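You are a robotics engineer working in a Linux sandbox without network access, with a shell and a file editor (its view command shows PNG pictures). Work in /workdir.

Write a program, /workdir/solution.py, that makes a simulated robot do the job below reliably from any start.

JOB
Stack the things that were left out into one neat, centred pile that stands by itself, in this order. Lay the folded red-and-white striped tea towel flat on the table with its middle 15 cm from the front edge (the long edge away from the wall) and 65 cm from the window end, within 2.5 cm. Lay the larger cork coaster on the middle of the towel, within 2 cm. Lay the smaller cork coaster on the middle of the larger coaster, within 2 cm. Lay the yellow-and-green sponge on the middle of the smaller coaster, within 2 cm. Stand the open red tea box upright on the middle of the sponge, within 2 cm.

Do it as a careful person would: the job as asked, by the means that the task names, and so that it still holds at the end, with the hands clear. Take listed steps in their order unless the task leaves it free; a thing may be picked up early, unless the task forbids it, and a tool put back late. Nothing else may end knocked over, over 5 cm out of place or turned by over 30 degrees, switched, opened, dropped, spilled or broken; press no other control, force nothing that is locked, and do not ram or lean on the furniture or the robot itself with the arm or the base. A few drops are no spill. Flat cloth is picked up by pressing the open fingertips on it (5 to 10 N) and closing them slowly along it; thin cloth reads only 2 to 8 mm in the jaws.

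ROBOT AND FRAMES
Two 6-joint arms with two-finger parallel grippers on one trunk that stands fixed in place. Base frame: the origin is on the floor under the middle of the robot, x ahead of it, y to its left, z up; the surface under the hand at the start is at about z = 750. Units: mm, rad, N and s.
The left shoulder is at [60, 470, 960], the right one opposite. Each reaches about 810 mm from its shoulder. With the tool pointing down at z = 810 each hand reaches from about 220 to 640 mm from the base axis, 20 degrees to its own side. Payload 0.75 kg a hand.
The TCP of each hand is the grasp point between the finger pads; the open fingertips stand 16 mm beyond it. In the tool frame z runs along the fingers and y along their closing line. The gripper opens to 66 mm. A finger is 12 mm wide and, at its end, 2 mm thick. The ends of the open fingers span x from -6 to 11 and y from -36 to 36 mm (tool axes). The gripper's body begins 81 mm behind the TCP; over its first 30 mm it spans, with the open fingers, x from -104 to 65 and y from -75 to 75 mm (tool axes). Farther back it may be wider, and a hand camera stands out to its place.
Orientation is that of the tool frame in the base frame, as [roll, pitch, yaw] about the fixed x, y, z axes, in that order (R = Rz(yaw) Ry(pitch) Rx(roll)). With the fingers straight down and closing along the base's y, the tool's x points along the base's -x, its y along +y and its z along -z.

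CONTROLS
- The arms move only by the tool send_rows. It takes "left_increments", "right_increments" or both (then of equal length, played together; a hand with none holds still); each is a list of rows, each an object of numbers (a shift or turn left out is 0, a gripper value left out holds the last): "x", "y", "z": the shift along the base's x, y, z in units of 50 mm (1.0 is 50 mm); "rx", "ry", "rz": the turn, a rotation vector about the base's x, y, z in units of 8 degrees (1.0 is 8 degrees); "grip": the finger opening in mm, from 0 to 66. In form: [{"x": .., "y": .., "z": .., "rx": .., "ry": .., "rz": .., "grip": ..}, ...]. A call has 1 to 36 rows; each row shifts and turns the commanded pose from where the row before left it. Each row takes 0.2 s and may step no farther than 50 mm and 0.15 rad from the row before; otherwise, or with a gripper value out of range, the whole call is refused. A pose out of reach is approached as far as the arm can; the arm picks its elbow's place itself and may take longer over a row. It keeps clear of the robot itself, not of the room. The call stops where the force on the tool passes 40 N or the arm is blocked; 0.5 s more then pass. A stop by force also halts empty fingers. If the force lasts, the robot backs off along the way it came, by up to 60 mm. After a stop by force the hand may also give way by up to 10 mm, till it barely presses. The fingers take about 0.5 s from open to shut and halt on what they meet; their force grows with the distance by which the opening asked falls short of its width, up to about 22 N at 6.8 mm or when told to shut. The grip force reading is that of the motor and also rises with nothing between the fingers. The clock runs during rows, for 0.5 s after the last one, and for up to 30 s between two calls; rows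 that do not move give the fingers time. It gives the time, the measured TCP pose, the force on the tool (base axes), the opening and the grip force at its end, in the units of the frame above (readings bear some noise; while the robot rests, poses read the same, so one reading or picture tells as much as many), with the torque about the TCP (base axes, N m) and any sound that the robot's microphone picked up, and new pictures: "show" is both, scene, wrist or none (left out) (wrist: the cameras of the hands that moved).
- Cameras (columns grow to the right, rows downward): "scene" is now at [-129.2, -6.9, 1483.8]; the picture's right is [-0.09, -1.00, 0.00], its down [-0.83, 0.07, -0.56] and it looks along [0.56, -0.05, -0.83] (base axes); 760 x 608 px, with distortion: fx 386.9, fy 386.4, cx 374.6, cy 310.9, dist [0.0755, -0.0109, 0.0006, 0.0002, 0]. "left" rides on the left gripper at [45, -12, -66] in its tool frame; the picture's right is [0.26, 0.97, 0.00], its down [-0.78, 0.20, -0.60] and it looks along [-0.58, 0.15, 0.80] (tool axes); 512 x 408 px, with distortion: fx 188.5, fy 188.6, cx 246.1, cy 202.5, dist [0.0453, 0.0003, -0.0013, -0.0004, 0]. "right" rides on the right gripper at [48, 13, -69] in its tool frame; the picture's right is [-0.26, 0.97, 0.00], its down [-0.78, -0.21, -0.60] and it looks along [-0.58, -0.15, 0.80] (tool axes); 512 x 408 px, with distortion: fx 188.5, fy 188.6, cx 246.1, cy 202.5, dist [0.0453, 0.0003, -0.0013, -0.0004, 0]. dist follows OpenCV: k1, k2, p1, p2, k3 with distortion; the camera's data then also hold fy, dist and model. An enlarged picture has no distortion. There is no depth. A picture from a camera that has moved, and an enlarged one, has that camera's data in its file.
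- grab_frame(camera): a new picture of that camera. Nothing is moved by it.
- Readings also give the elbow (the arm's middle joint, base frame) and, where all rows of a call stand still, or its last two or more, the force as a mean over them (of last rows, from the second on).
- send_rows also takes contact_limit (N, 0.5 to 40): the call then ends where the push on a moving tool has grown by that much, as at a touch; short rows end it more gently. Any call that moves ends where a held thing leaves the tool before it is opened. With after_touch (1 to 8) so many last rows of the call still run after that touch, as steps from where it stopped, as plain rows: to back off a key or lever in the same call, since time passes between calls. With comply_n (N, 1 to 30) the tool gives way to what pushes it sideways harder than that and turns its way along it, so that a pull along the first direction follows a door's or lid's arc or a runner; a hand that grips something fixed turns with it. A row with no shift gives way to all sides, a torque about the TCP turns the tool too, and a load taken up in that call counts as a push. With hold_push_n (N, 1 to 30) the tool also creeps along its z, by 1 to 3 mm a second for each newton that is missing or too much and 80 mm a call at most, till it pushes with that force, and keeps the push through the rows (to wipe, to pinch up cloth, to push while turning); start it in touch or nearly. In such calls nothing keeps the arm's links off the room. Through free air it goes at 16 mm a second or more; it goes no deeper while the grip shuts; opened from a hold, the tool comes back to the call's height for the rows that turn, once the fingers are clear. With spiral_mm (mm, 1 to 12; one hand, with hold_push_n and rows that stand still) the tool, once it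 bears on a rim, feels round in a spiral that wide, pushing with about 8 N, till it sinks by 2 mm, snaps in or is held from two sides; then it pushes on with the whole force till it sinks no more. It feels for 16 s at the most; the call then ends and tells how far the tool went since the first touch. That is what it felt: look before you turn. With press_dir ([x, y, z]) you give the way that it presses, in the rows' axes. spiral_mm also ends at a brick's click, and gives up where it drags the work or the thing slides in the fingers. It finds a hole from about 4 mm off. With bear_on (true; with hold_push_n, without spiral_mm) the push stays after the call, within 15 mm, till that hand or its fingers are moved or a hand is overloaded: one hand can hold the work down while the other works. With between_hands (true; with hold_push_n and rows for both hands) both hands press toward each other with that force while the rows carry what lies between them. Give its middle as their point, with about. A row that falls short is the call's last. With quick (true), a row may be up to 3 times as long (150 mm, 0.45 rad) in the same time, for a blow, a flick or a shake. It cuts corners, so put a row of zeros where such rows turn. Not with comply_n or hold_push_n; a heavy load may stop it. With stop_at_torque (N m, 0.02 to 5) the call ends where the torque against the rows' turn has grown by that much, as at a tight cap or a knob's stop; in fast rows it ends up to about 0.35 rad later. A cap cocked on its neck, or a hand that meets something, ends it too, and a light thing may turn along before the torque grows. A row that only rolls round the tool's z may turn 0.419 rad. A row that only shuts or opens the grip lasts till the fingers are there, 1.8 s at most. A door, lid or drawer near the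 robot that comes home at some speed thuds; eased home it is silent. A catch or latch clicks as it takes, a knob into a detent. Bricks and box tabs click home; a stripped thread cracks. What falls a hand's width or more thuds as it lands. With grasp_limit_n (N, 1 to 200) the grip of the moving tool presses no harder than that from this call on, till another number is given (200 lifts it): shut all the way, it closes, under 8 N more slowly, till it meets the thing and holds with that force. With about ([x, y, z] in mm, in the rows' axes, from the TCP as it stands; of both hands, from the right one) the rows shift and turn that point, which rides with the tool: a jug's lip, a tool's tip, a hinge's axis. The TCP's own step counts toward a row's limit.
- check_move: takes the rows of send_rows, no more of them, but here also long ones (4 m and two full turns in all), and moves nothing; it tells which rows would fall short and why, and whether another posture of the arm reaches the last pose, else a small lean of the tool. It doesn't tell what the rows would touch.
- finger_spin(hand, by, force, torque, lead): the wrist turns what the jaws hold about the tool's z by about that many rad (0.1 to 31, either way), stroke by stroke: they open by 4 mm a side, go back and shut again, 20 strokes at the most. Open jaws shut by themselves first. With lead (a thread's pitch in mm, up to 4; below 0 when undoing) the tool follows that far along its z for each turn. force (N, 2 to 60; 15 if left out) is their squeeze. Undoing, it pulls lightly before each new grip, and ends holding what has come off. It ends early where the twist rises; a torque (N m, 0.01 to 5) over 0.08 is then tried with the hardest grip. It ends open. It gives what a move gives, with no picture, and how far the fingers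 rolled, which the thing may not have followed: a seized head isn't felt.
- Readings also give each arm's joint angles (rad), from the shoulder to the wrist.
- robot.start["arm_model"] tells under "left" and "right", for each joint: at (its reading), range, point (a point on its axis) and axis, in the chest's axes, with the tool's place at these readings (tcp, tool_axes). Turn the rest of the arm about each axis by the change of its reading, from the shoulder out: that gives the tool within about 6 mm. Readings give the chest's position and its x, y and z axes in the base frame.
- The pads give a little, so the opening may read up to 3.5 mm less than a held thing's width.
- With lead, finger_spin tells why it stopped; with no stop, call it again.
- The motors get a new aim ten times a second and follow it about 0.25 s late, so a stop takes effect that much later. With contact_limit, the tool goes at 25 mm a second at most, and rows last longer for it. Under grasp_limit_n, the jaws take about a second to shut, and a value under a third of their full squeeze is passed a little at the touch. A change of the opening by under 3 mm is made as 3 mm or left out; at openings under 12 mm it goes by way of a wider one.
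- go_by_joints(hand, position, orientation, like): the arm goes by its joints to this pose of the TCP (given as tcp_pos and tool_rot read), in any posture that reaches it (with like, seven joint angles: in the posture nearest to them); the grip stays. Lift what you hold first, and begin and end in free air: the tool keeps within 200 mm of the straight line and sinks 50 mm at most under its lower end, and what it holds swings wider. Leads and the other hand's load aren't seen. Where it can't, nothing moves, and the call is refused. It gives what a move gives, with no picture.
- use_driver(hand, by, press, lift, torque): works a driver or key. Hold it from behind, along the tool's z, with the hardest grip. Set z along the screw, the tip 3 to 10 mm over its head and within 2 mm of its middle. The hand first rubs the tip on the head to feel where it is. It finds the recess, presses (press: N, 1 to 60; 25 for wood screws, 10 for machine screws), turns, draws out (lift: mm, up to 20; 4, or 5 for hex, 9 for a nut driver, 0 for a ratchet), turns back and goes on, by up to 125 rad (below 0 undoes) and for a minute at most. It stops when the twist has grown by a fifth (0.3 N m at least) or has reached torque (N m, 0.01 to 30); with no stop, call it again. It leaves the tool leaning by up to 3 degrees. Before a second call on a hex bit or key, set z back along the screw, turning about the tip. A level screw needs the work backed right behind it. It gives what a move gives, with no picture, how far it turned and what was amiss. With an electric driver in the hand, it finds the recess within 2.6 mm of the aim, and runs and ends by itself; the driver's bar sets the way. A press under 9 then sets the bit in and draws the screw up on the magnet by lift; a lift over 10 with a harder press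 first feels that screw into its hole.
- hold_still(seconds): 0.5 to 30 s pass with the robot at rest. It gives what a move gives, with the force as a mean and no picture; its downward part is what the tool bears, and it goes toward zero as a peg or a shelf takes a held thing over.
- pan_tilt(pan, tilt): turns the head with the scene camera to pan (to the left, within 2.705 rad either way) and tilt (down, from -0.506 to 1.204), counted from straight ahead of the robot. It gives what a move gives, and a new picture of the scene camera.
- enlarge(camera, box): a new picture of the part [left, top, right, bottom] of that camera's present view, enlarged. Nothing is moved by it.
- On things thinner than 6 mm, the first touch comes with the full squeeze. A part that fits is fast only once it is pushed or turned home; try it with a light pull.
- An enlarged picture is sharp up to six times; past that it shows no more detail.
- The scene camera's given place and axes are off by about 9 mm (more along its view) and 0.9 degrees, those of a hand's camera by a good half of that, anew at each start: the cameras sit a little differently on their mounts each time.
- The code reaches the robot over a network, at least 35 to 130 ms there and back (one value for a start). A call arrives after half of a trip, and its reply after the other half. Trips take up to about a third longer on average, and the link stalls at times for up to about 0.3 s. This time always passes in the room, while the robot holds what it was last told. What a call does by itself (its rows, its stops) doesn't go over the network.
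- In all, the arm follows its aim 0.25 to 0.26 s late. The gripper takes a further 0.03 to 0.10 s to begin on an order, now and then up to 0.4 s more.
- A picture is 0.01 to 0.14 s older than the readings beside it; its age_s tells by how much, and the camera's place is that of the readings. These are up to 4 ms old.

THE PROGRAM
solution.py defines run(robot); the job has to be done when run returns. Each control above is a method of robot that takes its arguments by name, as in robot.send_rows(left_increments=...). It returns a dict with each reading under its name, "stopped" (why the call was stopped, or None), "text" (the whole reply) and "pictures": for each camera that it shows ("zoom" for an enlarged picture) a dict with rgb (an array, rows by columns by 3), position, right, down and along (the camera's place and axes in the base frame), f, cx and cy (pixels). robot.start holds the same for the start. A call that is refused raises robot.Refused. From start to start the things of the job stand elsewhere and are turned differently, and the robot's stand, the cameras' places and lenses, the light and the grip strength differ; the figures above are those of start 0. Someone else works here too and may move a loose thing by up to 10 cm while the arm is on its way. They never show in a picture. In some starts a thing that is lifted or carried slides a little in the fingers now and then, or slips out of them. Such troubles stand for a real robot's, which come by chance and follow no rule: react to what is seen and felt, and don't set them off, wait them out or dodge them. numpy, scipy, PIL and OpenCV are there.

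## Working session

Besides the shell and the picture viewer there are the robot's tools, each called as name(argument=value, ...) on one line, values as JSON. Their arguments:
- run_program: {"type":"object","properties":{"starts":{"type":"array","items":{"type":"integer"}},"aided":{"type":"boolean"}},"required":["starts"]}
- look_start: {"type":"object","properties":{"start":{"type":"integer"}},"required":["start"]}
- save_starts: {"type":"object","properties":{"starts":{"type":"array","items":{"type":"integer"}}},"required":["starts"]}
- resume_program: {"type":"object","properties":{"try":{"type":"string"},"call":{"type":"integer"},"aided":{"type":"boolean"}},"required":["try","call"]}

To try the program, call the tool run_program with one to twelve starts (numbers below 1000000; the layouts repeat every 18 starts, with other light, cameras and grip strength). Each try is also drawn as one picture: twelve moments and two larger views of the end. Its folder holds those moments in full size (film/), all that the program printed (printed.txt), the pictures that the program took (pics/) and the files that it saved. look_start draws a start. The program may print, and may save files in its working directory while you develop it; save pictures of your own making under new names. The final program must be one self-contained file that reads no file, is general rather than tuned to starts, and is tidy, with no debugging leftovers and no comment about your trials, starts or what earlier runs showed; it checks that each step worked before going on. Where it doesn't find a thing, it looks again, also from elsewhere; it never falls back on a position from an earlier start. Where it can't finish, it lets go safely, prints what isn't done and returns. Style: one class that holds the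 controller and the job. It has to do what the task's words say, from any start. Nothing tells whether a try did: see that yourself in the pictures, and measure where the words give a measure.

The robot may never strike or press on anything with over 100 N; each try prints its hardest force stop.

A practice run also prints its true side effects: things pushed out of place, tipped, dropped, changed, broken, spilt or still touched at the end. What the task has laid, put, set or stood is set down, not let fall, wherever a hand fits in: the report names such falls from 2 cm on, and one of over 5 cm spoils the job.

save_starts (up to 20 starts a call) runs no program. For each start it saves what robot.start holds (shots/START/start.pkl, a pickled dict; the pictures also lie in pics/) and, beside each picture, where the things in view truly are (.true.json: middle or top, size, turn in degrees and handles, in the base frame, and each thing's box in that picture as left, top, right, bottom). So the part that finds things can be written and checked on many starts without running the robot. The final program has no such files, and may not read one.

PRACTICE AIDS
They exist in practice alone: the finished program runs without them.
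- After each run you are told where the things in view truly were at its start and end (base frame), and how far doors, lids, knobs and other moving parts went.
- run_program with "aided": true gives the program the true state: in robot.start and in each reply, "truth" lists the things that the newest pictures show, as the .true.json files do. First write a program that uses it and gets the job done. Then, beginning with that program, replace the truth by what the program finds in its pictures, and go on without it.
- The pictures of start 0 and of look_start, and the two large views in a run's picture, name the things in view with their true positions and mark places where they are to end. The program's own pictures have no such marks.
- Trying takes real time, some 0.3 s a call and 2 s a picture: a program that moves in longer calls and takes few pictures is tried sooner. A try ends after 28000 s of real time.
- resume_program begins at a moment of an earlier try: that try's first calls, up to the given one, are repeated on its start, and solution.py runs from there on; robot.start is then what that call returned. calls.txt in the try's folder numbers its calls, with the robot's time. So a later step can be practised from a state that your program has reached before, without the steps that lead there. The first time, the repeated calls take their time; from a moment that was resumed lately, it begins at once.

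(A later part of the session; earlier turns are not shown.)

```bash
cd /workdir; ls runs/067_start101 runs/067_start101/film; cat runs/067_start101/printed.txt; ls runs/067_start101/pics | wc -l; wc -l dev/final.py
```

```text
runs/067_start101:
calls.txt
film
film.png
pics
printed.txt
solution.py

runs/067_start101/film:
00_0s.png
01_14s.png
02_37s.png
03_68s.png
04_87s.png
05_112s.png
06_132s.png
07_164s.png
08_206s.png
09_215s.png
10_257s.png
11_307s.png
Looking again, as the tea towel is not where it was.
The pile stands.
178
1242 dev/final.py
```

View /workdir/runs/067_start101/film.png

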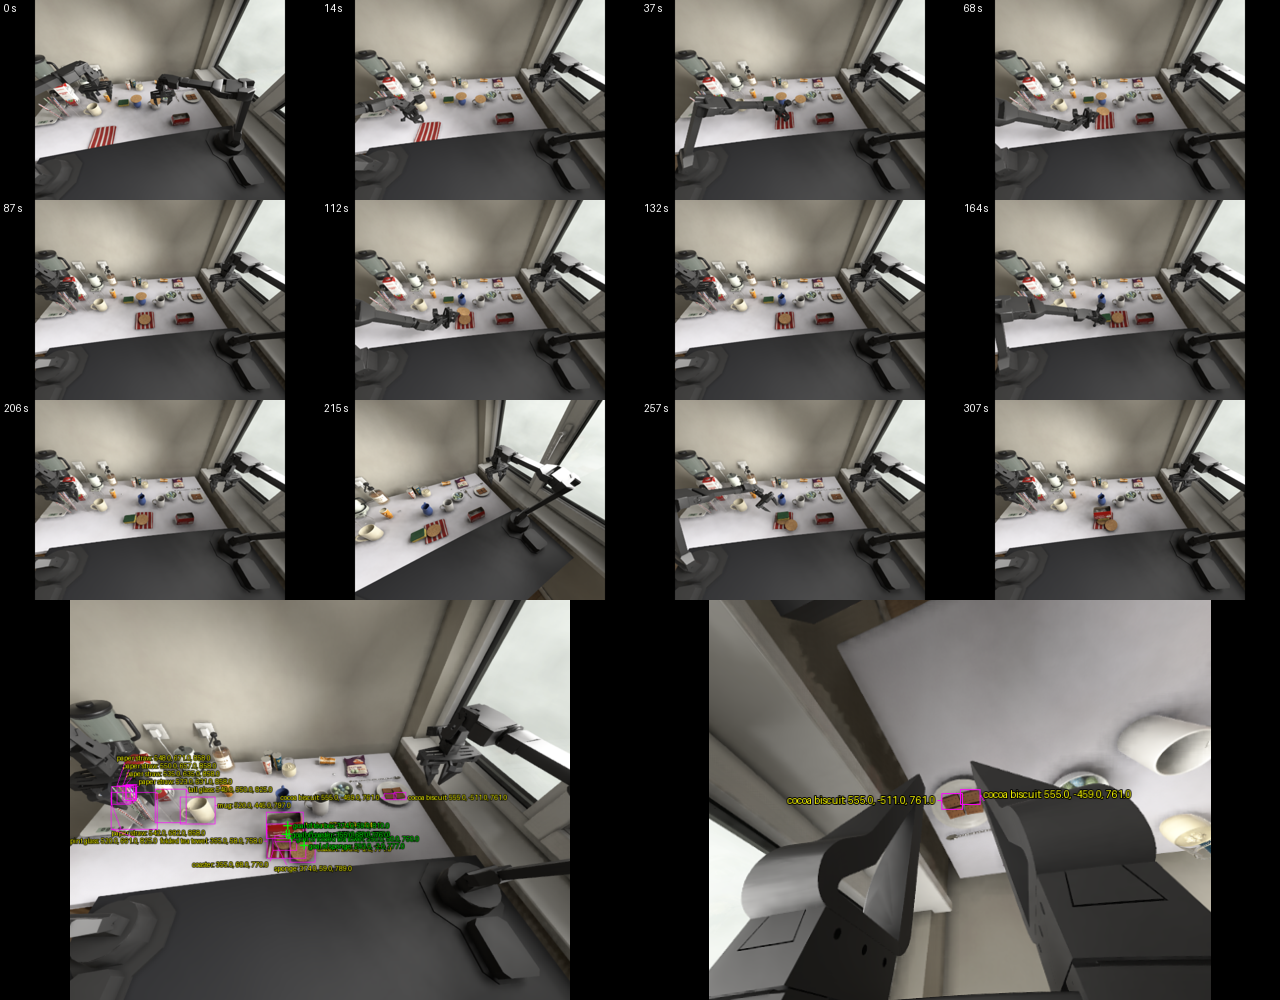

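```bash
cd /workdir; sed -n 1,420p dev/final.py
```

```text
"""Stacks the tea towel, the two coasters, the sponge and the tea box into one centred pile.

Things are found by their colours and located by fitting their outlines. The scene camera
measures the table, whatever is carried and the pile; the left hand's camera guides the
close grasps. Lengths are in mm.
"""
from contextlib import suppress
from itertools import product
from types import SimpleNamespace as Record

import cv2
import numpy as np
from scipy.spatial.transform import Rotation

DEG = np.pi / 180
AHEAD, LEFT, UP = np.eye(3)


# ---------------------------------------------------------------- geometry

def turn(vector):
    return Rotation.from_rotvec(vector).as_matrix()


def turn_of(rot):
    return Rotation.from_matrix(rot).as_rotvec()


def unit(vector):
    return vector / np.linalg.norm(vector)


def onto(a, b):
    """The smallest turn that takes the unit vector a to b."""
    axis = np.cross(a, b)
    return turn(axis * np.arctan2(np.linalg.norm(axis), a @ b) / (np.linalg.norm(axis) + 1e-12))


def heading(angle):
    return np.array([np.cos(angle), np.sin(angle), 0.])


def bearing(vector):
    return np.arctan2(vector[1], vector[0])


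def wrap(angle, period):
    return (angle + period / 2) % period - period / 2


def apart(a, b):
    return np.linalg.norm((a - b)[:2])


def at_height(point, z):
    return np.array([point[0], point[1], z])


def lengthwise(thing):
    """The way along a thing's length that points to the left."""
    return heading(wrap(bearing(thing.rot[:, 0]) - 90 * DEG, 180 * DEG) + 90 * DEG)


def tool(azimuth, pitch, roll=0.):
    """Tool orientation with the fingers along the azimuth and pitched below the horizontal."""
    return turn(UP * azimuth) @ turn(LEFT * pitch) @ turn(AHEAD * roll) @ TOOL_AXES


def slab(length, width, corner, *heights):
    """Points of a rectangle with round corners, at each of the heights."""
    count = 48 if 2 * corner >= width else 16
    ring = heading(0)[:2] @ turn(np.outer(np.arange(.5, count) * 2 * np.pi / count, UP))[:, :2, :2]
    ring = ring * corner + np.sign(ring) * [length / 2 - corner, width / 2 - corner]
    return np.vstack([np.c_[ring, np.full(count, z)] for z in heights])


def grid(centre, span, step):
    axes = [c + np.arange(-(s // step), s // step + 1) * step for c, s in zip(centre, span)]
    return np.stack(np.meshgrid(*axes), -1).reshape(-1, 3)


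# ---------------------------------------------------------------- the robot

SIDE = {'left': -1, 'right': 1}
SHOULDER = {'left': np.array([60., 470., 960.]), 'right': np.array([60., -470., 960.])}
UPPER_ARM, UPPER_BEND, FOREARM, HAND = 305.85, .19595, 300., 199.7
TOOL_AXES = np.array([[0., 0., 1.], [0., 1., 0.], [-1., 0., 0.]])
DOWN = tool(0, 90 * DEG)
TIP = np.array([2.5, 0., 16.])
OPEN = 66.
STAND_SHADOW = 238.
POST = 50.
HEAD_PAN, HEAD_TILT = -.1, .85
HAND_PARTS = [slab(60, 150, 5, -81, -111), slab(70, 80, 5, -111, -210),
              slab(74, 50, 5, -81, -140) - 67 * AHEAD, slab(30, 50, 5, -55, -100) + 50 * AHEAD]


def fingers(opening, length):
    """The last part of both fingers as wedges, in the tool frame."""
    end = np.array([[-2.5, .2, 16], [7.5, .2, 16], [-1.5, 2.2, 16], [7.5, 2.2, 16]])
    flare = np.array([[-12.8, 3.3, -36], [7.2, 3.3, -36], [-8.8, 15.4, -36], [7.2, 15.4, -36]]) / 36
    wedge = np.vstack([end, end + flare * length]) + LEFT * opening / 2
    return [wedge, wedge * [1, -1, 1]]


def rim_tool(hand, azimuth, pitch):
    """Tool orientation with one finger above the other and the hand's camera on the robot's side."""
    return tool(azimuth, pitch, SIDE[hand] * 90 * DEG)


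def chain(hand, q):
    """Elbow, wrist and tool orientation at the joint angles q."""
    side = SIDE[hand]
    swivel = turn(UP * side * q[0])
    elbow = SHOULDER[hand] + swivel @ turn(LEFT * (q[1] + UPPER_BEND))[:, 2] * UPPER_ARM
    forearm = swivel @ turn(LEFT * (q[1] + q[2] - np.pi / 2))
    rot = forearm @ Rotation.from_euler('XYX', [side * q[3], q[4], side * q[5]]).as_matrix() @ TOOL_AXES
    return elbow, elbow + forearm[:, 0] * FOREARM, rot


def pose_at(hand, q):
    _, wrist, rot = chain(hand, q)
    return wrist + HAND * rot[:, 2], rot


def stretch(hand, tcp, rot):
    """How far the wrist is from the shoulder, as a share of the arm's length."""
    return np.linalg.norm(tcp - HAND * rot[:, 2] - SHOULDER[hand]) / (UPPER_ARM + FOREARM)


def room_for(hand, tips, rot, posts, reach=.98):
    """The room that the shut hand has at these places, up to what is enough: within a share of its reach
    and beside upright posts, each given by the middle of its top."""
    corners = np.vstack(fingers(0, 90) + HAND_PARTS)[::2]
    offsets = (np.vstack([corners, corners * .7 + TIP * .3]) - TIP) @ rot.T
    points = np.vstack([tip + offsets for tip in tips])
    gaps = [np.maximum(np.linalg.norm((points - post)[:, :2], axis=1) - POST, points[:, 2] - post[2]).min()
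            for post in posts]
    return min(12, *gaps, *(600 * (reach - stretch(hand, tip - rot @ TIP, rot)) for tip in tips))


def rows_for(shift, spin, step):
    """Equal rows that make up a shift and a turn."""
    count = int(max(np.linalg.norm(shift) / step, np.linalg.norm(spin) / .145)) + 1
    values = (np.r_[shift / 50, spin / (8 * DEG)] / count).tolist()
    return [dict(zip(('x', 'y', 'z', 'rx', 'ry', 'rz'), values)) for _ in range(count)]


def joints_for(hand, tcp, rot, forearm_roll=0.):
    """Joint angles for a pose, in the wrist posture nearest to the given roll of the forearm."""
    side, wrist = SIDE[hand], tcp - HAND * rot[:, 2] - SHOULDER[hand]
    span = np.clip(stretch(hand, tcp, rot), .1, .9999) * (UPPER_ARM + FOREARM)
    rise, swivel = np.arcsin(unit(wrist)[2]), bearing(wrist)
    lean = np.pi / 2 - rise - UPPER_BEND - np.arccos(
        (UPPER_ARM**2 + span**2 - FOREARM**2) / (2 * UPPER_ARM * span))
    dip = np.arccos((FOREARM**2 + span**2 - UPPER_ARM**2) / (2 * FOREARM * span)) - rise
    rest = (turn(UP * swivel) @ turn(LEFT * dip)).T @ rot @ TOOL_AXES.T
    postures = [np.array([side * swivel, lean, dip - lean + np.pi / 2,
                          side * np.arctan2(k * rest[1, 0], -k * rest[2, 0]),
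                          k * np.arccos(np.clip(rest[0, 0], -1, 1)),
                          side * np.arctan2(k * rest[0, 1], k * rest[0, 2])]) for k in (1, -1)]
    return min(postures, key=lambda q: abs(q[3] - forearm_roll))


def friction_lags(hand, q):
    """How far each joint trails its command, going up (first row) and going down."""
    elbow, wrist, rot = chain(hand, q)
    masses = [(1., (SHOULDER[hand] + elbow) / 2), (.9, (elbow + wrist) / 2), (.9, wrist + 80 * rot[:, 2])]
    load = 9.81e-3 * sum(m * (p - SHOULDER[hand]) for m, p in masses) @ heading(SIDE[hand] * q[0])
    return DEG * np.array([[.15, .53 - .093 * load, .15, .2, .13, .2],
                           [-.18, -.72 - .237 * load, -.9, -.2, -.38, -.2]])


# ---------------------------------------------------------------- the things

TABLE = 750.
RAISED = TABLE + 65
STEEP = 30 * DEG
FROM_FRONT, FROM_WINDOW = 150., 650.
CENTRED, BORNE = 12., 40.
TRIES = 12

# shape: convex body about the middle; half: half the height; period: turn that leaves it alike;
# bridge: widest gap in its colour; slack: how far its real outline strays from the shape;
# plain: share of its outline that shows when nothing hides it; play: how far it may sag and tilt in the hand.
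TOWEL = Record(name='tea towel', colour='red', half=8.5, period=90 * DEG, bridge=18, slack=3., plain=.5,
               shape=slab(156, 156, 6, -8, 3))
COASTER = Record(name='coaster', colour='cork', half=3., period=0., bridge=3, slack=1., plain=.72,
                 play=(8, 6, 6), shape=slab(100, 100, 50, -2, 2))
SPONGE = Record(name='sponge', colour='sponge', half=16., period=180 * DEG, bridge=3, slack=1.2, plain=.65,
                play=(7, 6, 6), shape=np.vstack([slab(95, 64.5, 8, -14, 14), slab(93, 62.5, 8, -16, 16)]))
BOX = Record(name='tea box', colour='carton', half=39., period=180 * DEG, bridge=9, slack=2.5, plain=.6,
             play=(4, 2, .7), shape=np.vstack([slab(136, 65, 3, -37), slab(134, 67, 3, 12), slab(125, 50, 3, 42)]))
ORDER = [TOWEL, COASTER, COASTER, SPONGE, BOX]


def lying_turns(kind):
    return [turn(UP * angle) for angle in np.arange(0, kind.period + 1e-3, 15 * DEG)]


def leaning_turns():
    return [np.eye(3)] + [turn(tilt * DEG * heading(way * DEG)) for tilt in (45, 80) for way in range(-180, 1, 30)]


def tilt_of(thing):
    return np.arccos(np.clip(thing.rot[2, 2], -1, 1))


def body(kind, seen):
    return seen.at + kind.shape @ seen.rot.T


def depth(kind, rot):
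    """How far a thing's lowest point lies under its middle."""
    return -(kind.shape @ rot[2]).min()


def variant(kind, **changes):
    return Record(**{**vars(kind), **changes})


# ---------------------------------------------------------------- pictures

def make_view(picture):
    """A picture with its camera, white-balanced and sorted into the things' colours."""
    rgb = cv2.GaussianBlur(picture['rgb'].astype(np.float32), (0, 0), 1.) + 4
    glare = np.clip((rgb[..., 0] - 200) / 40, 0, 1)
    some = rgb[::4, ::4].reshape(-1, 3)
    plain = some[(some.max(1) < 1.35 * some.min(1)) & (some.sum(1) >= np.percentile(some.sum(1), 40))]
    rgb /= np.median(plain, 0) if len(plain) else some.mean()
    warm, gold = np.log(rgb[..., 0] / rgb[..., 1]), np.log(rgb[..., 1] / rgb[..., 2])
    hue, vivid, light = np.arctan2(gold, warm) / DEG, np.hypot(warm, gold), rgb.mean(2)

    def band(low, high, least, most=9.):
        return (hue > low) & (hue < high) & (vivid > least) & (vivid < most)

    red = band(-15, 22, .25)
    colours = dict(red=red, cork=band(42, 68 + 26 * glare, .22 - .08 * glare, .8), finger=(light < .6) & (vivid < .25),
                   sponge=band(72 + 8 * glare, 165, .27) & ~band(60, 80, .85),
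                   carton=red | band(30, 100, .1, .3) & (light < .8))
    return Record(position=np.array(picture['position'], float),
                  axes=np.column_stack([picture[k] for k in ('right', 'down', 'along')]),
                  focal=np.array([picture['f'], picture.get('fy', picture['f'])]),
                  centre=np.array([picture['cx'], picture['cy']]),
                  dist=np.array(picture.get('dist', np.zeros(5)), float),
                  raw=picture['rgb'], rgb=rgb, colours=colours, blind=np.zeros_like(light))


def flatten(view, points):
    local = (points - view.position) @ view.axes
    return local[..., :2] / np.maximum(local[..., 2:], 5)


def project(view, points):
    x, y = np.moveaxis(np.clip(flatten(view, points), -2.5, 2.5), -1, 0)
    k1, k2, p1, p2, _ = view.dist
    r = x * x + y * y
    k = 1 + k1 * r + k2 * r * r
    return view.centre + view.focal * np.stack([x * k + 2 * p1 * x * y + p2 * (r + 2 * x * x),
                                                y * k + 2 * p2 * x * y + p1 * (r + 2 * y * y)], -1)


def rays(view, pixels):
    flat = ((pixels - view.centre) / view.focal).reshape(-1, 1, 2)
    flat = cv2.undistortPoints(flat, np.eye(3), view.dist)[:, 0]
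    return np.c_[flat, np.ones(len(flat))] @ view.axes.T


def scale_at(view, point):
    """Pixels per mm."""
    return view.focal[0] / max((point - view.position) @ view.axes[:, 2], 40)


def sample(image, pixels, outside=0):
    return cv2.remap(image, pixels.astype(np.float32), None, cv2.INTER_LINEAR, borderValue=outside)


def outline(view, points, gap=2.):
    """Evenly spread spots on a convex body's silhouette, their pixels and outward normals."""
    ring = points[cv2.convexHull(flatten(view, points).astype(np.float32), returnPoints=False)[:, 0]]
    ring = np.vstack([ring, ring[:1]])
    way = np.r_[0, np.cumsum(np.linalg.norm(np.diff(ring, axis=0), axis=1))]
    marks = np.arange(gap / 2, way[-1] - .1, gap)
    spots, ahead = (np.column_stack([np.interp(marks + d, way, c) for c in ring.T]) for d in (0, .05))
    pixels = project(view, spots)
    along = project(view, ahead) - pixels
    return spots, pixels, along[:, ::-1] * [1, -1] / (np.linalg.norm(along, axis=1, keepdims=True) + 1e-9)


def blank_out(view, points, margin):
    """Marks what lies behind a convex body, and a margin of pixels round it, as not seen."""
    polygon = [np.int32(outline(view, points)[1])]
    cv2.fillPoly(view.blind, polygon, 1)
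    cv2.polylines(view.blind, polygon, True, 1, int(2 * margin) + 1)


def trace(view, mask, pixels, normals, reach):
    """How far along each normal the mask ends, whether it does, and whether the spot is seen."""
    steps = np.arange(-reach - 4, reach + 5)
    lines = pixels[:, None] + steps[:, None] * normals[:, None]
    inside, blind = (np.lib.stride_tricks.sliding_window_view(a, 9, axis=1)
                     for a in (sample(mask, lines), sample(view.blind, lines, 1)))
    fall, clear = inside @ np.sign(np.arange(4, -5, -1)) / 4, blind.max(-1) < .5
    rgb = sample(view.rgb, lines)
    contrast = np.linalg.norm(rgb[:, 5:-3] - rgb[:, 3:-5], axis=-1)
    score = clear * (fall > .45) * fall * contrast
    best = np.argmax(score * np.exp(-.7 * (steps[4:-4] / reach)**2), 1)
    peak = (np.abs(np.arange(2 * reach + 1) - best[:, None]) <= 1) * contrast**3
    return peak @ steps[4:-4] / (peak.sum(1) + 1e-12), score.max(1) > .02, clear[:, reach]


def fit(view, mask, parts, at, rot, spread, twist, slack, gap=2.):
    """Shifts and turns convex parts until their silhouettes lie on the mask's edges.

    spread (mm) and twist (degrees) tell how well the given pose is known about each axis.
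    The result's share is how much of the outline was matched, its support how much of what
    could be seen.
    """
    prior = np.r_[spread * np.ones(3), twist * np.ones(3) * DEG]**-2
    first_at, first_rot = at, rot
    scale = scale_at(view, at)
    allowed = max(2., slack * scale)
    for reach in np.maximum(scale * np.array([12, 12, 8, 8, 5, 5, 3, 3, 2, 2]), 2 * allowed).astype(int):
        outlines = [outline(view, at + part @ rot.T, gap) for part in parts]
        spots, pixels, normals = map(np.vstack, zip(*outlines))
        offset, found, seen = trace(view, mask, pixels, normals, reach)
        if found.sum() < 10:
            return Record(at=at, rot=rot, support=0., share=0.)
        spots, pixels, normals, offset = spots[found], pixels[found], normals[found], offset[found]
        slope = np.column_stack([((project(view, spots + .1 * axis) - pixels) * normals).sum(1) / .1
                                 for axis in np.eye(3)])
        slope = np.c_[slope, np.cross(spots - at, slope)]
        pull, step = prior * np.r_[first_at - at, turn_of(first_rot @ rot.T)], np.zeros(6)
        for width in np.maximum(reach / np.array([1, 2, 3, 3]), allowed):
            weighted = slope.T * gap / 2 / allowed**2 / (1 + ((offset - slope @ step) / width)**2)**2
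            step = np.linalg.solve(weighted @ slope + np.diag(prior), weighted @ offset + pull)
        at, rot = at + step[:3], turn(step[3:]) @ rot
    matched = np.sum(np.abs(offset - slope @ step) < allowed)
    return Record(at=at, rot=rot, support=matched / np.sum(seen | found), share=matched / len(seen))


def locate(view, kind, places, rots, spread, twist, count=1):
    """Fits of a thing, best first, begun from those of the poses that its colour fills best."""
    middle = places.mean(0)
    size = int(kind.bridge * scale_at(view, middle)) | 1
    mask = cv2.morphologyEx(view.colours[kind.colour].astype(np.float32), cv2.MORPH_CLOSE, np.ones((size, size)))
    hopeful = np.where(view.blind > 0, .4, mask).astype(np.float32)
    scores = []
    for rot in rots:
        rim = outline(view, middle + kind.shape @ rot.T, 12.)[0] - middle
        core, inner, outer = (sample(hopeful, project(view, places[:, None] + k * rim), .4).mean(1)
                              for k in (.5, .85, 1.15))
        scores.append(core / 2 + inner - outer)
    best, scores, fits = np.argmax(scores, 0), np.max(scores, 0), []
    while len(fits) < count and scores.max() > .35:
        i = scores.argmax()
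        fits.append(fit(view, mask, [kind.shape], places[i], rots[best[i]], spread, twist, kind.slack))
        scores[np.linalg.norm(places - places[i], axis=1) < 70] = 0
    return sorted(fits, key=lambda found: -found.share)


def level(view):
    """The turn of the camera that makes the room's straight edges run along the base's axes."""
    ends = cv2.createLineSegmentDetector().detect(cv2.cvtColor(view.raw, cv2.COLOR_RGB2GRAY))[0].reshape(-1, 4)
    length = np.linalg.norm(ends[:, :2] - ends[:, 2:], axis=1)
    ends, length = ends[length > 25], length[length > 25]
    planes = np.cross(rays(view, ends[:, :2]), rays(view, ends[:, 2:]))
    planes /= np.linalg.norm(planes, axis=1, keepdims=True)
    fix = np.zeros(3)
    for width in DEG * np.array([1.5, 1.5, 1, 1, .6, .6, .4, .4]):
        normals = planes @ turn(fix).T
        axes = np.eye(3)[np.abs(normals).argmin(1)]
        miss, slope = (normals * axes).sum(1), np.cross(normals, axes)
        weighted = slope.T * (np.minimum(length, 150) / 30)**2 / (1 + (miss / width)**2)**2
        fix = fix - np.linalg.solve(weighted @ slope + np.eye(3), weighted @ miss + fix)
    return turn(fix)


def table_edge(view, origin, outward, far, half_length, faint=.2):
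    """The first long straight edge where the light top ends: a point on it and its normal.

    The top's own edge may be only faint times as strong as that of the table's side just beyond it.
    """
    steps, along = np.arange(0, far, 1.5), np.linspace(-half_length, half_length, 61)
    slants = [turn(UP * angle) @ outward for angle in np.arange(-7, 7.1, .5) * DEG]
    wide = int(np.ceil(1.2 / scale_at(view, origin)))
    shade, drops = np.ascontiguousarray(view.rgb[..., 2]), []
    for normal in slants:
        pixels = project(view, origin + steps[:, None] * normal + along[:, None, None] * np.cross(UP, normal))
        values = np.ma.masked_array(sample(shade, pixels), sample(view.blind, pixels, 1) > 0)
        drop = values[:, :-2 * wide] - values[:, 2 * wide:]
        drops.append(np.ma.median(drop, 0).filled(0) * (drop.count(0) > 15))
    drops = np.array(drops)
    strong = np.flatnonzero(drops.max(0) > .18)
    if not len(strong):
        raise RuntimeError("the table's edge is not to be seen")
    first = max(strong[0] - 14, 0)
    drops = drops[:, first:strong[0] + 30]
    slant = drops.max(1).argmax()
    profile = np.r_[drops[slant], 0]
    step = np.argmax((profile[:-1] > faint * profile.max()) & (profile[:-1] > profile[1:]))
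    return Record(at=origin + steps[first + step + wide] * slants[slant], normal=slants[slant])


# ---------------------------------------------------------------- controller and job

class PileJob:
    """Drives the two soft arms and builds the pile.

    All places are kept as the scene camera sees them. Hand poses are those of the middle between
    the fingertips; offset and skew tell how a hand's readings differ from that, as last seen.
    A coaster is underway from when it leaves its stand until it is set down; falling doesn't count.
    """

    def __init__(self, robot):
        self.robot = robot
        self.state = dict(robot.start)
        self.aim = {hand: self.tcp(hand) for hand in SIDE}
        self.wish = dict(self.aim)
        self.trim = {hand: np.zeros((2, 6)) for hand in SIDE}
```

```bash
cd /workdir; sed -n 420,840p dev/final.py
```

```text
        self.trim = {hand: np.zeros((2, 6)) for hand in SIDE}
        self.skew = {hand: np.eye(3) for hand in SIDE}
        self.offset = {hand: np.zeros(3) for hand in SIDE}
        self.mount = {hand: Record(at=np.zeros(3), rot=np.eye(3), share=0.) for hand in SIDE}
        self.head_turn, self.head_shift = np.eye(3), np.zeros(3)
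        self.scene = self.goal = self.holder = self.right_aim = None
        self.pile, self.stands, self.trail, self.hidden = [], [], [], []
        self.underway = False

    # ------------------------------------------------------------ moving

    def call(self, control, **arguments):
        try:
            reply = getattr(self.robot, control)(**arguments)
        except self.robot.Refused as refusal:
            raise RuntimeError('%s was refused (%s)' % (control, refusal)) from refusal
        self.state.update(reply)
        return reply

    def tcp(self, hand):
        return (np.array(self.state[hand + '_tcp_pos'], float),
                Rotation.from_euler('xyz', self.state[hand + '_tool_rot']).as_matrix())

    def joints(self, hand):
        return np.delete(self.state[hand + '_joint angles'], 2)

    def opening(self, hand):
        return self.state[hand + '_opening']

    def squeeze(self, hand):
        return self.state[hand + '_grasp_force']

    def pose(self, hand):
        tcp, rot = self.tcp(hand)
        rot = self.skew[hand] @ rot
        return tcp + rot @ TIP - self.offset[hand], rot

    def as_read(self, hand, tip, rot):
        return tip - rot @ TIP + self.offset[hand], self.skew[hand].T @ rot

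    def target(self, hand, tip, rot):
        """The readings that the hand is to show at a pose."""
        tcp, rot = self.as_read(hand, tip, rot)
        if stretch(hand, tcp, rot) > .998:
            raise RuntimeError('a pose is out of reach')
        return tcp, rot

    def in_reach(self, hand, tip, rot):
        """The place, drawn toward the shoulder as far as the arm needs."""
        while stretch(hand, *self.as_read(hand, tip, rot)) > .975:
            tip = tip + 5 * unit(SHOULDER[hand] - tip)
        return tip

    def holds(self, hand):
        return self.opening(hand) > 1.5 and self.squeeze(hand) > .6

    def check_hold(self, hand):
        if self.holder == hand and not self.holds(hand):
            raise RuntimeError('the %s hand has lost its hold' % hand)

    def play(self, rows, **options):
        """Plays each hand's rows; False where they ended early because the hold on a thing changed.

        After a stop, or a row that fell short, the command keeps its lead on the hand.
        """
        count = max(map(len, rows.values()))
        for i in range(0, count, 36):
            part = {hand + '_increments': (own + [{}] * count)[i:min(i + 36, count)] for hand, own in rows.items()}
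            reply = self.call('send_rows', **part, **options)
            for hand in rows:
                if reply['stopped'] or hand + ' hand out of reach' in reply['text']:
                    (tcp, rot), (wish, wish_rot), (aim, aim_rot) = self.tcp(hand), self.wish[hand], self.aim[hand]
                    self.wish[hand], self.aim[hand] = (tcp, rot), (tcp + aim - wish, aim_rot @ wish_rot.T @ rot)
            if reply['stopped'] and 'left the tool' not in reply['stopped']:
                raise RuntimeError('an arm was stopped (%s)' % reply['stopped'])
            if reply['stopped']:
                return False
        return True

    def plan(self, hand, start, end, count):
        """Rows for a straight move between two poses, with each joint's command set ahead by what it trails."""
        shift, swing = end[0] - start[0], turn_of(end[1] @ start[1].T)
        q = mark = joints_for(hand, *start, self.joints(hand)[3])
        lag, way, commands = joints_for(hand, *self.aim[hand], q[3]) - q, np.zeros(6), [self.aim[hand]]
        for share in np.arange(1, count + 1) / count:
            ahead = joints_for(hand, start[0] + shift * share, turn(swing * share) @ start[1], q[3])
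            moved = np.abs(ahead - mark) > .06 * DEG
            way, mark = np.where(moved, np.sign(ahead - mark), way), np.where(moved, ahead, mark)
            lag = np.select([way > 0, way < 0], list(friction_lags(hand, ahead) + self.trim[hand]), lag)
            if len(commands) == 1:
                commands.append(pose_at(hand, q + lag))
            q = ahead
            commands.append(pose_at(hand, q + lag))
        rows = []
        for (here, here_rot), (there, there_rot) in zip(commands, commands[1:]):
            rows += rows_for(there - here, turn_of(there_rot @ here_rot.T), 48.)
        self.wish[hand], self.aim[hand] = end, commands[-1]
        return Record(rows=rows + [{}], joints=q, way=way)

    def move(self, hand, tip, rot, step=20., count=None, grip=None, free=True):
        """A straight move. A free one, which touches nothing, also trims the model of the joints' lags."""
        if self.holder == hand:
            self.trail.append(self.pose(hand))
        start, end = self.tcp(hand), self.target(hand, tip, rot)
        needed = max(np.linalg.norm(end[0] - start[0]) / step, np.linalg.norm(turn_of(end[1] @ start[1].T)) / .1)
        plan = self.plan(hand, start, end, count or int(needed) + 1)
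        if grip is not None:
            for row, width in zip(plan.rows, np.linspace(self.opening(hand), grip, len(plan.rows))[1:]):
                row['grip'] = float(np.clip(width, 0, OPEN))
        if not self.play({hand: plan.rows}):
            self.check_hold(hand)
            return self.move(hand, tip, rot, step, count, grip, free)
        self.check_hold(hand)
        if free:
            miss = plan.joints - joints_for(hand, *self.tcp(hand), plan.joints[3])
            miss[[3, 5]] *= abs(np.sin(plan.joints[4]))
            self.trim[hand] = np.clip(self.trim[hand] + .8 * miss * [plan.way > 0, plan.way < 0], -.8 * DEG, .8 * DEG)

    def move_both(self, shifts, step):
        """Shifts where the two hands are told to be, in step, so that a push between them stays."""
        count = int(max(map(np.linalg.norm, shifts.values())) / step) + 1
        rows = {hand: self.plan(hand, self.wish[hand], (self.wish[hand][0] + shift, self.wish[hand][1]), count).rows
                for hand, shift in shifts.items()}
        if not self.play(rows):
            raise RuntimeError('the hands have lost their hold')

    def settle(self, hand, tip, rot, within=1.5, step=15.):
        for _ in range(4):
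            self.move(hand, tip, rot, step)
            if np.linalg.norm(self.pose(hand)[0] - tip) < within:
                break

    def swing_to(self, hand, tip, rot):
        """Goes by the joints through free air, with a held thing in short stages; this also sets the command anew."""
        here, forearm_roll = self.joints(hand), self.joints(hand)[3]
        if np.linalg.norm(turn_of(rot @ self.pose(hand)[1].T)) > 30 * DEG:
            self.skew[hand], self.offset[hand], forearm_roll = np.eye(3), np.zeros(3), 0.
        wish = self.target(hand, tip, rot)
        there = joints_for(hand, *wish, forearm_roll)
        there = there + np.where(there > here, *friction_lags(hand, there))
        stages = int(np.abs(there - here).max() / (12 * DEG)) + 1 if self.holder == hand else 1
        for q in np.linspace(here, there, stages + 1)[1:]:
            tcp, rot = pose_at(hand, q)
            reply = self.call('go_by_joints', hand=hand, position=tcp.tolist(), like=np.insert(q, 2, 0).tolist(),
                              orientation=Rotation.from_matrix(rot).as_euler('xyz').tolist())
            self.wish[hand] = self.aim[hand] = self.tcp(hand)
            if reply['stopped']:
                raise RuntimeError('the %s arm was stopped (%s)' % (hand, reply['stopped']))
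            self.check_hold(hand)
        self.wish[hand], self.aim[hand] = wish, (tcp, rot)

    def grip(self, hand, *widths, wait=3, **options):
        rows = [{'grip': float(width)} for width in widths] + [{}] * wait
        if not self.play({hand: rows}, **options):
            self.play({hand: rows[-wait - 1:]}, **options)

    def lift_off(self, hand):
        """Lifts a pressing hand, whose command has crept, and sets the command anew.

        The soft arm unloads along a line that slants away from the shoulder.
        """
        start = self.pose(hand)[0]
        slant = UP + .35 * heading(bearing(start - SHOULDER[hand]))
        self.play({hand: rows_for(35 * slant, np.zeros(3), 7.)})
        for _ in range(4):
            if self.pose(hand)[0][2] < start[2] + 40:
                self.play({hand: rows_for(35 * UP, np.zeros(3), 10.)})
        tip, rot = self.pose(hand)
        self.swing_to(hand, self.in_reach(hand, tip + 50 * UP, rot), rot)

    def park(self, hand):
        """Takes the hand up and aside, out of the scene camera's way."""
        (tip, rot), place = self.pose(hand), np.array([320., -430. * SIDE[hand], 1055.])
        if tip[2] < 920:
            self.move(hand, self.in_reach(hand, at_height(tip, 950), rot), rot, step=25., free=False)
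        if np.linalg.norm(tip - place) > 40:
            self.swing_to(hand, place, DOWN)

    # ------------------------------------------------------------ looking

    def scene_view(self, picture):
        view = make_view(picture)
        view.position, view.axes = view.position + self.head_shift, view.axes @ self.head_turn
        for hand in SIDE:
            tip, rot = self.pose(hand)
            for part in fingers(self.opening(hand), 90) + HAND_PARTS:
                blank_out(view, tip + (part - TIP) @ rot.T, 5 * scale_at(view, tip))
        for part in self.hidden:
            blank_out(view, part, 2)
        return view

    def survey(self, pan=HEAD_PAN):
        self.scene = self.scene_view(self.call('pan_tilt', pan=pan, tilt=HEAD_TILT)['pictures']['scene'])

    def close_up(self, point, radius=150.):
        height, width = self.scene.blind.shape
        half = max(radius * scale_at(self.scene, point), width / 12) * np.array([1, height / width])
        middle = np.clip(project(self.scene, point), half, [width, height] - half)
        box = np.r_[middle - half, middle + half].astype(int).tolist()
        return self.scene_view(self.call('enlarge', camera='scene', box=box)['pictures']['zoom'])

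    def hand_view(self, hand):
        """A picture of a hand's camera, whose place on the hand is found from the fingers in it."""
        view = make_view(self.call('grab_frame', camera=hand)['pictures'][hand])
        tcp, rot = self.tcp(hand)
        view.position, view.axes = rot.T @ (view.position - tcp), rot.T @ view.axes
        if self.opening(hand) > OPEN - 3:
            seen = Record(at=np.zeros(3))
            for _ in range(2):
                seen = fit(view, view.colours['finger'].astype(np.float32), fingers(self.opening(hand), 30),
                           seen.at, np.eye(3), 6., .3, .5, gap=1.)
            self.mount[hand] = max(seen, self.mount[hand], key=lambda found: found.share)
        mount = self.mount[hand]
        view.position, view.axes = mount.rot.T @ (view.position - mount.at), mount.rot.T @ view.axes
        for finger in fingers(self.opening(hand), 60):
            blank_out(view, finger, 3 if mount.share > .45 else 12)
        tip, rot = self.pose(hand)
        view.position, view.axes = tip + rot @ (view.position - TIP), rot @ view.axes
        return view

    def hand_look(self, hand, kind, thing, span):
        """Finds a known thing with a hand's camera and learns from it where the hand really is."""
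        view = self.hand_view(hand)
        places = grid(thing.at, [span, span, span / 2], span / 7)
        fits = locate(view, kind, places, [thing.rot], 15., [3 / kind.slack, 3 / kind.slack, 6.])
        if not fits or fits[0].support < .83 * kind.plain or fits[0].share < .3:
            raise RuntimeError('the %s is not where it was' % kind.name)
        seen, tip = fits[0], self.pose(hand)[0]
        fix = thing.rot @ seen.rot.T if kind.period else onto(seen.rot[:, 2], thing.rot[:, 2])
        if np.linalg.norm(turn_of(fix @ self.skew[hand])) > 18 * DEG:
            raise RuntimeError('the %s does not lie as it seemed to' % kind.name)
        self.skew[hand] = fix @ self.skew[hand]
        self.offset[hand] = self.offset[hand] + self.pose(hand)[0] - thing.at - fix @ (tip - seen.at)
        view.position, view.axes = thing.at + fix @ (view.position - seen.at), fix @ view.axes
        return view

    def measure(self, kind, at, rot=None, span=30., rise=.5, tilt=(.2, .2), least=None, others=None):
        """Where the scene camera sees a thing near a place, or None; rise and tilt are its freedom.

        Those of the other things, by default the pile's, that cover it or look like it are left out of the picture.
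        """
        view = self.close_up(at)
        for other, seen in self.pile if others is None else others:
            if other is not TOWEL and (kind is TOWEL or kind is other):
                blank_out(view, body(other, seen), 3)
        rots = lying_turns(kind) if rot is None else [turn(UP * angle * DEG) @ rot for angle in (0, -10, 10)]
        fits = locate(view, kind, grid(at, [span, span, 0], 4.), rots, [20., 20., rise], [*tilt, 10.])
        return fits[0] if fits and fits[0].share > (least or kind.plain) and fits[0].support > .5 else None

    def confirm(self, kind, seen, within):
        """Looks once more at a thing, as someone may have moved it."""
        again = self.measure(kind, seen.at, seen.rot, least=.25)
        if not again or apart(again.at, seen.at) > within:
            raise RuntimeError('the %s is not where it was' % kind.name)
        return again

    def hover(self, coaster):
        """How far the lowest point of a coaster, as it is seen, is from what it could rest on."""
        foot = min(body(COASTER, coaster), key=lambda point: point[2])
        over_pile = min(apart(foot, self.top()), apart(coaster.at, self.top())) < 95
        return max(TABLE - foot[2], foot[2] - (self.top()[2] if over_pile else TABLE), 0) * (foot[2] < RAISED)

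    def overhang(self, coaster):
        """How far a steep coaster's highest point is from a stand that it could lean on."""
        crest = max(body(COASTER, coaster), key=lambda point: point[2])
        gap = min((apart(crest, stand) - POST for stand in self.stands), default=0)
        return max(gap, 0) * (tilt_of(coaster) > STEEP)

    def measure_fallen(self, rough):
        """A coaster that may be tilted, or None. Its outline fits two poses, of which one would hover or topple."""
        twin = turn(np.pi * unit(self.scene.position - rough.at)) @ rough.rot
        poses = [self.measure(COASTER, rough.at, rot, 12., 60., (15, 15), least=.45) for rot in (rough.rot, twin)]
        return min((seen for seen in poses if seen and self.hover(seen) < 15),
                   key=lambda seen: self.hover(seen) + self.overhang(seen), default=None)

    def search(self, kind, count, rise=.5):
        """Up to count things of a kind in the scene camera's view, other than on the pile."""
        height, rise = (TABLE + 80, 60.) if kind is COASTER else (TABLE + kind.half, rise)
        fallen = kind is COASTER and self.underway
        rots, tilt = (leaning_turns(), 15.) if fallen else (lying_turns(kind), .2)
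        places = grid([480., 0., height], [330., 580., 0.], 10.)
        if self.pile and kind is not TOWEL:
            places = places[np.linalg.norm(project(self.scene, places) - project(self.scene, self.top()), axis=1)
                            > 55 * scale_at(self.scene, self.top())]
        found, laid = [], [seen for other, seen in self.pile[1:] if other is kind]
        for rough in locate(self.scene, kind, places, rots, [20., 20., rise], [tilt, tilt, 10.], count + 3):
            if len(found) < count and rough.share > .3:
                seen = self.measure_fallen(rough) if fallen else self.measure(kind, rough.at, rough.rot, 12., rise)
                if seen and all(apart(seen.at, other.at) > BORNE for other in found + laid):
                    found.append(seen)
        return found

    def find(self, kind):
        """The next thing of a kind for the pile, looked for also with the head turned to both sides.

        The coasters look alike in size, so the one nearer to the window is taken as the larger;
        one that has left its stand comes first.
        """
        count = max(sum(other is kind for other in ORDER[len(self.pile):]), 1)
        for aside in (0, 0, .4, -.4):
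            self.survey(HEAD_PAN + aside)
            found = self.search(kind, count)
            if len(found) == count:
                break
            self.underway |= kind is COASTER
        if aside:
            self.survey()
        if len(found) < count:
            raise RuntimeError('the %s is not to be seen' % kind.name)
        self.stands = self.stands or [seen.at for seen in found if kind is COASTER]
        return min(found, key=lambda seen: (seen.at[2] > RAISED, seen.at[1]))

    def top(self):
        """The middle of the pile's top, or the towel's place while there is no pile."""
        if not self.pile:
            return self.goal
        kind, seen = self.pile[-1]
        return seen.at + UP * kind.half

    def on_pile(self, kind):
        """The thing, if it lies on top of the pile.

        One coaster on the other hardly shows, so it counts as lying there only if it is nowhere else;
        where the two have one round outline, they are taken as centred on each other.
        """
        at = self.top() + kind.half * UP
        if not self.pile or self.pile[-1][0] is not kind:
            return self.measure(kind, at, span=60.)
        self.survey()
        if self.search(kind, 1) or self.underway and self.measure(kind, self.pile[-1][1].at, least=.85, others=[]):
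            return None
        both = variant(kind, shape=slab(100, 100, 50, -8, 2), slack=CENTRED / 2)
        upper = self.measure(kind, at, span=60., least=.2)
        pair = (not upper or apart(upper.at, at) >= CENTRED) and self.measure(both, at, least=.8)
        if pair:
            self.pile[-1] = kind, Record(at=pair.at - 2 * kind.half * UP, rot=pair.rot)
        return pair or upper

    def calibrate(self):
        """Places the hands' cameras while the fingers stand out against the light table, levels the
        scene camera by the room's edges and takes its height from the sponge's size."""
        for hand in SIDE:
            self.hand_view(hand)
            self.park(hand)
            self.hand_view(hand)
        self.survey()
        self.head_turn = self.scene.axes.T @ level(self.scene) @ self.scene.axes
        self.survey()
        for sponge in self.search(SPONGE, 1, 12.):
            self.head_shift = UP * (TABLE + SPONGE.half - sponge.at[2])

    # ------------------------------------------------------------ towel

    def find_goal(self, towel):
        """The towel's place, measured from the table's window end and front edge.

        Where the robot's own stand may hide the front edge, the hand's camera looks at it.
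        """
        window = table_edge(self.scene, np.array([towel.at[0] + 200, 0, TABLE]), -LEFT, 1100, 250)
        front = table_edge(self.scene, np.array([towel.at[0] + 50, 0, TABLE]), -AHEAD, 500, 400)
        if front.at[0] < STAND_SHADOW:
            self.hidden = [np.array([front.at[0] - 50, towel.at[1], TABLE]) + slab(100, 300, 1, 0)]
            towel = self.confirm(TOWEL, towel, 20)
            self.swing_to('left', np.array([front.at[0] + 25, towel.at[1], 990.]), tool(-15 * DEG, 90 * DEG))
            view = self.hand_look('left', TOWEL, towel, 56.)
            blank_out(view, body(TOWEL, towel), 6)
            edge = table_edge(view, at_height(towel.at, TABLE), -AHEAD, 400, 200, faint=.7)
            front.at = front.at + front.normal * np.clip((edge.at - front.at) @ front.normal, 0, 45)
            self.skew['left'], self.offset['left'] = np.eye(3), np.zeros(3)
            self.park('left')
            self.confirm(TOWEL, towel, 5)
        normals = np.array([window.normal, front.normal])
        reaches = [window.at @ window.normal - FROM_WINDOW, front.at @ front.normal - FROM_FRONT]
        return np.r_[np.linalg.solve(normals[:, :2], reaches), TABLE]

    def slide_towel(self, towel, place, spin=0.):
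        """Presses the open fingertips on the towel and slides it to a place, turning it by spin.

        A towel that may already bear something is pressed on its border, guided by the hand's camera.
        """
        azimuth, top = bearing(place - SHOULDER['left']) - spin, towel.at + TOWEL.half * UP
        if self.pile:
            azimuth += wrap(bearing(towel.rot[:, 0]) - azimuth, TOWEL.period)
            top = top - 65 * heading(azimuth)
        rot = tool(azimuth, 78 * DEG)
        self.swing_to('left', top + 140 * UP, rot)
        if self.pile:
            self.move('left', top + 100 * UP, rot, grip=OPEN)
            self.hand_look('left', TOWEL, towel, 42.)
        self.move('left', top + 15 * UP, rot, grip=OPEN)
        if not self.pile:
            towel = self.confirm(TOWEL, towel, 10)
        pressing = dict(hold_push_n=6, press_dir=[0, 0, -1])
        try:
            self.play({'left': [{}] * 8}, **pressing)
            for _ in range(3):
                tip, rot = self.pose('left')
                self.play({'left': rows_for(at_height(place - towel.at, 0), UP * spin, 10.) + [{}]}, **pressing)
                moved = at_height(self.pose('left')[0] - tip, 0)
                towel, spin = self.measure(TOWEL, towel.at + moved, turn(UP * spin) @ towel.rot, least=.25), 0.
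                if not towel or apart(towel.at, place) < 5:
                    break
        finally:
            self.lift_off('left')

    def lay_towel(self, towel):
        """Slides the towel, which lies flat already, to its place and squares it to the table."""
        if self.goal is None:
            self.goal = self.find_goal(towel)
        self.slide_towel(towel, self.goal, -wrap(bearing(towel.rot[:, 0]), TOWEL.period))

    def follow_towel(self):
        """Looks where the pile's towel is now, and tells how far that is from its place."""
        before = self.pile[0][1]
        now = self.measure(TOWEL, before.at, before.rot, 70., least=.3) or self.find(TOWEL)
        if apart(now.at, before.at) > 5:
            spin = turn(UP * wrap(bearing(now.rot[:, 0]) - bearing(before.rot[:, 0]), TOWEL.period))
            self.pile = [(kind, Record(at=now.at + spin @ (seen.at - before.at), rot=spin @ seen.rot))
                         for kind, seen in self.pile]
        return apart(now.at, self.goal)
```

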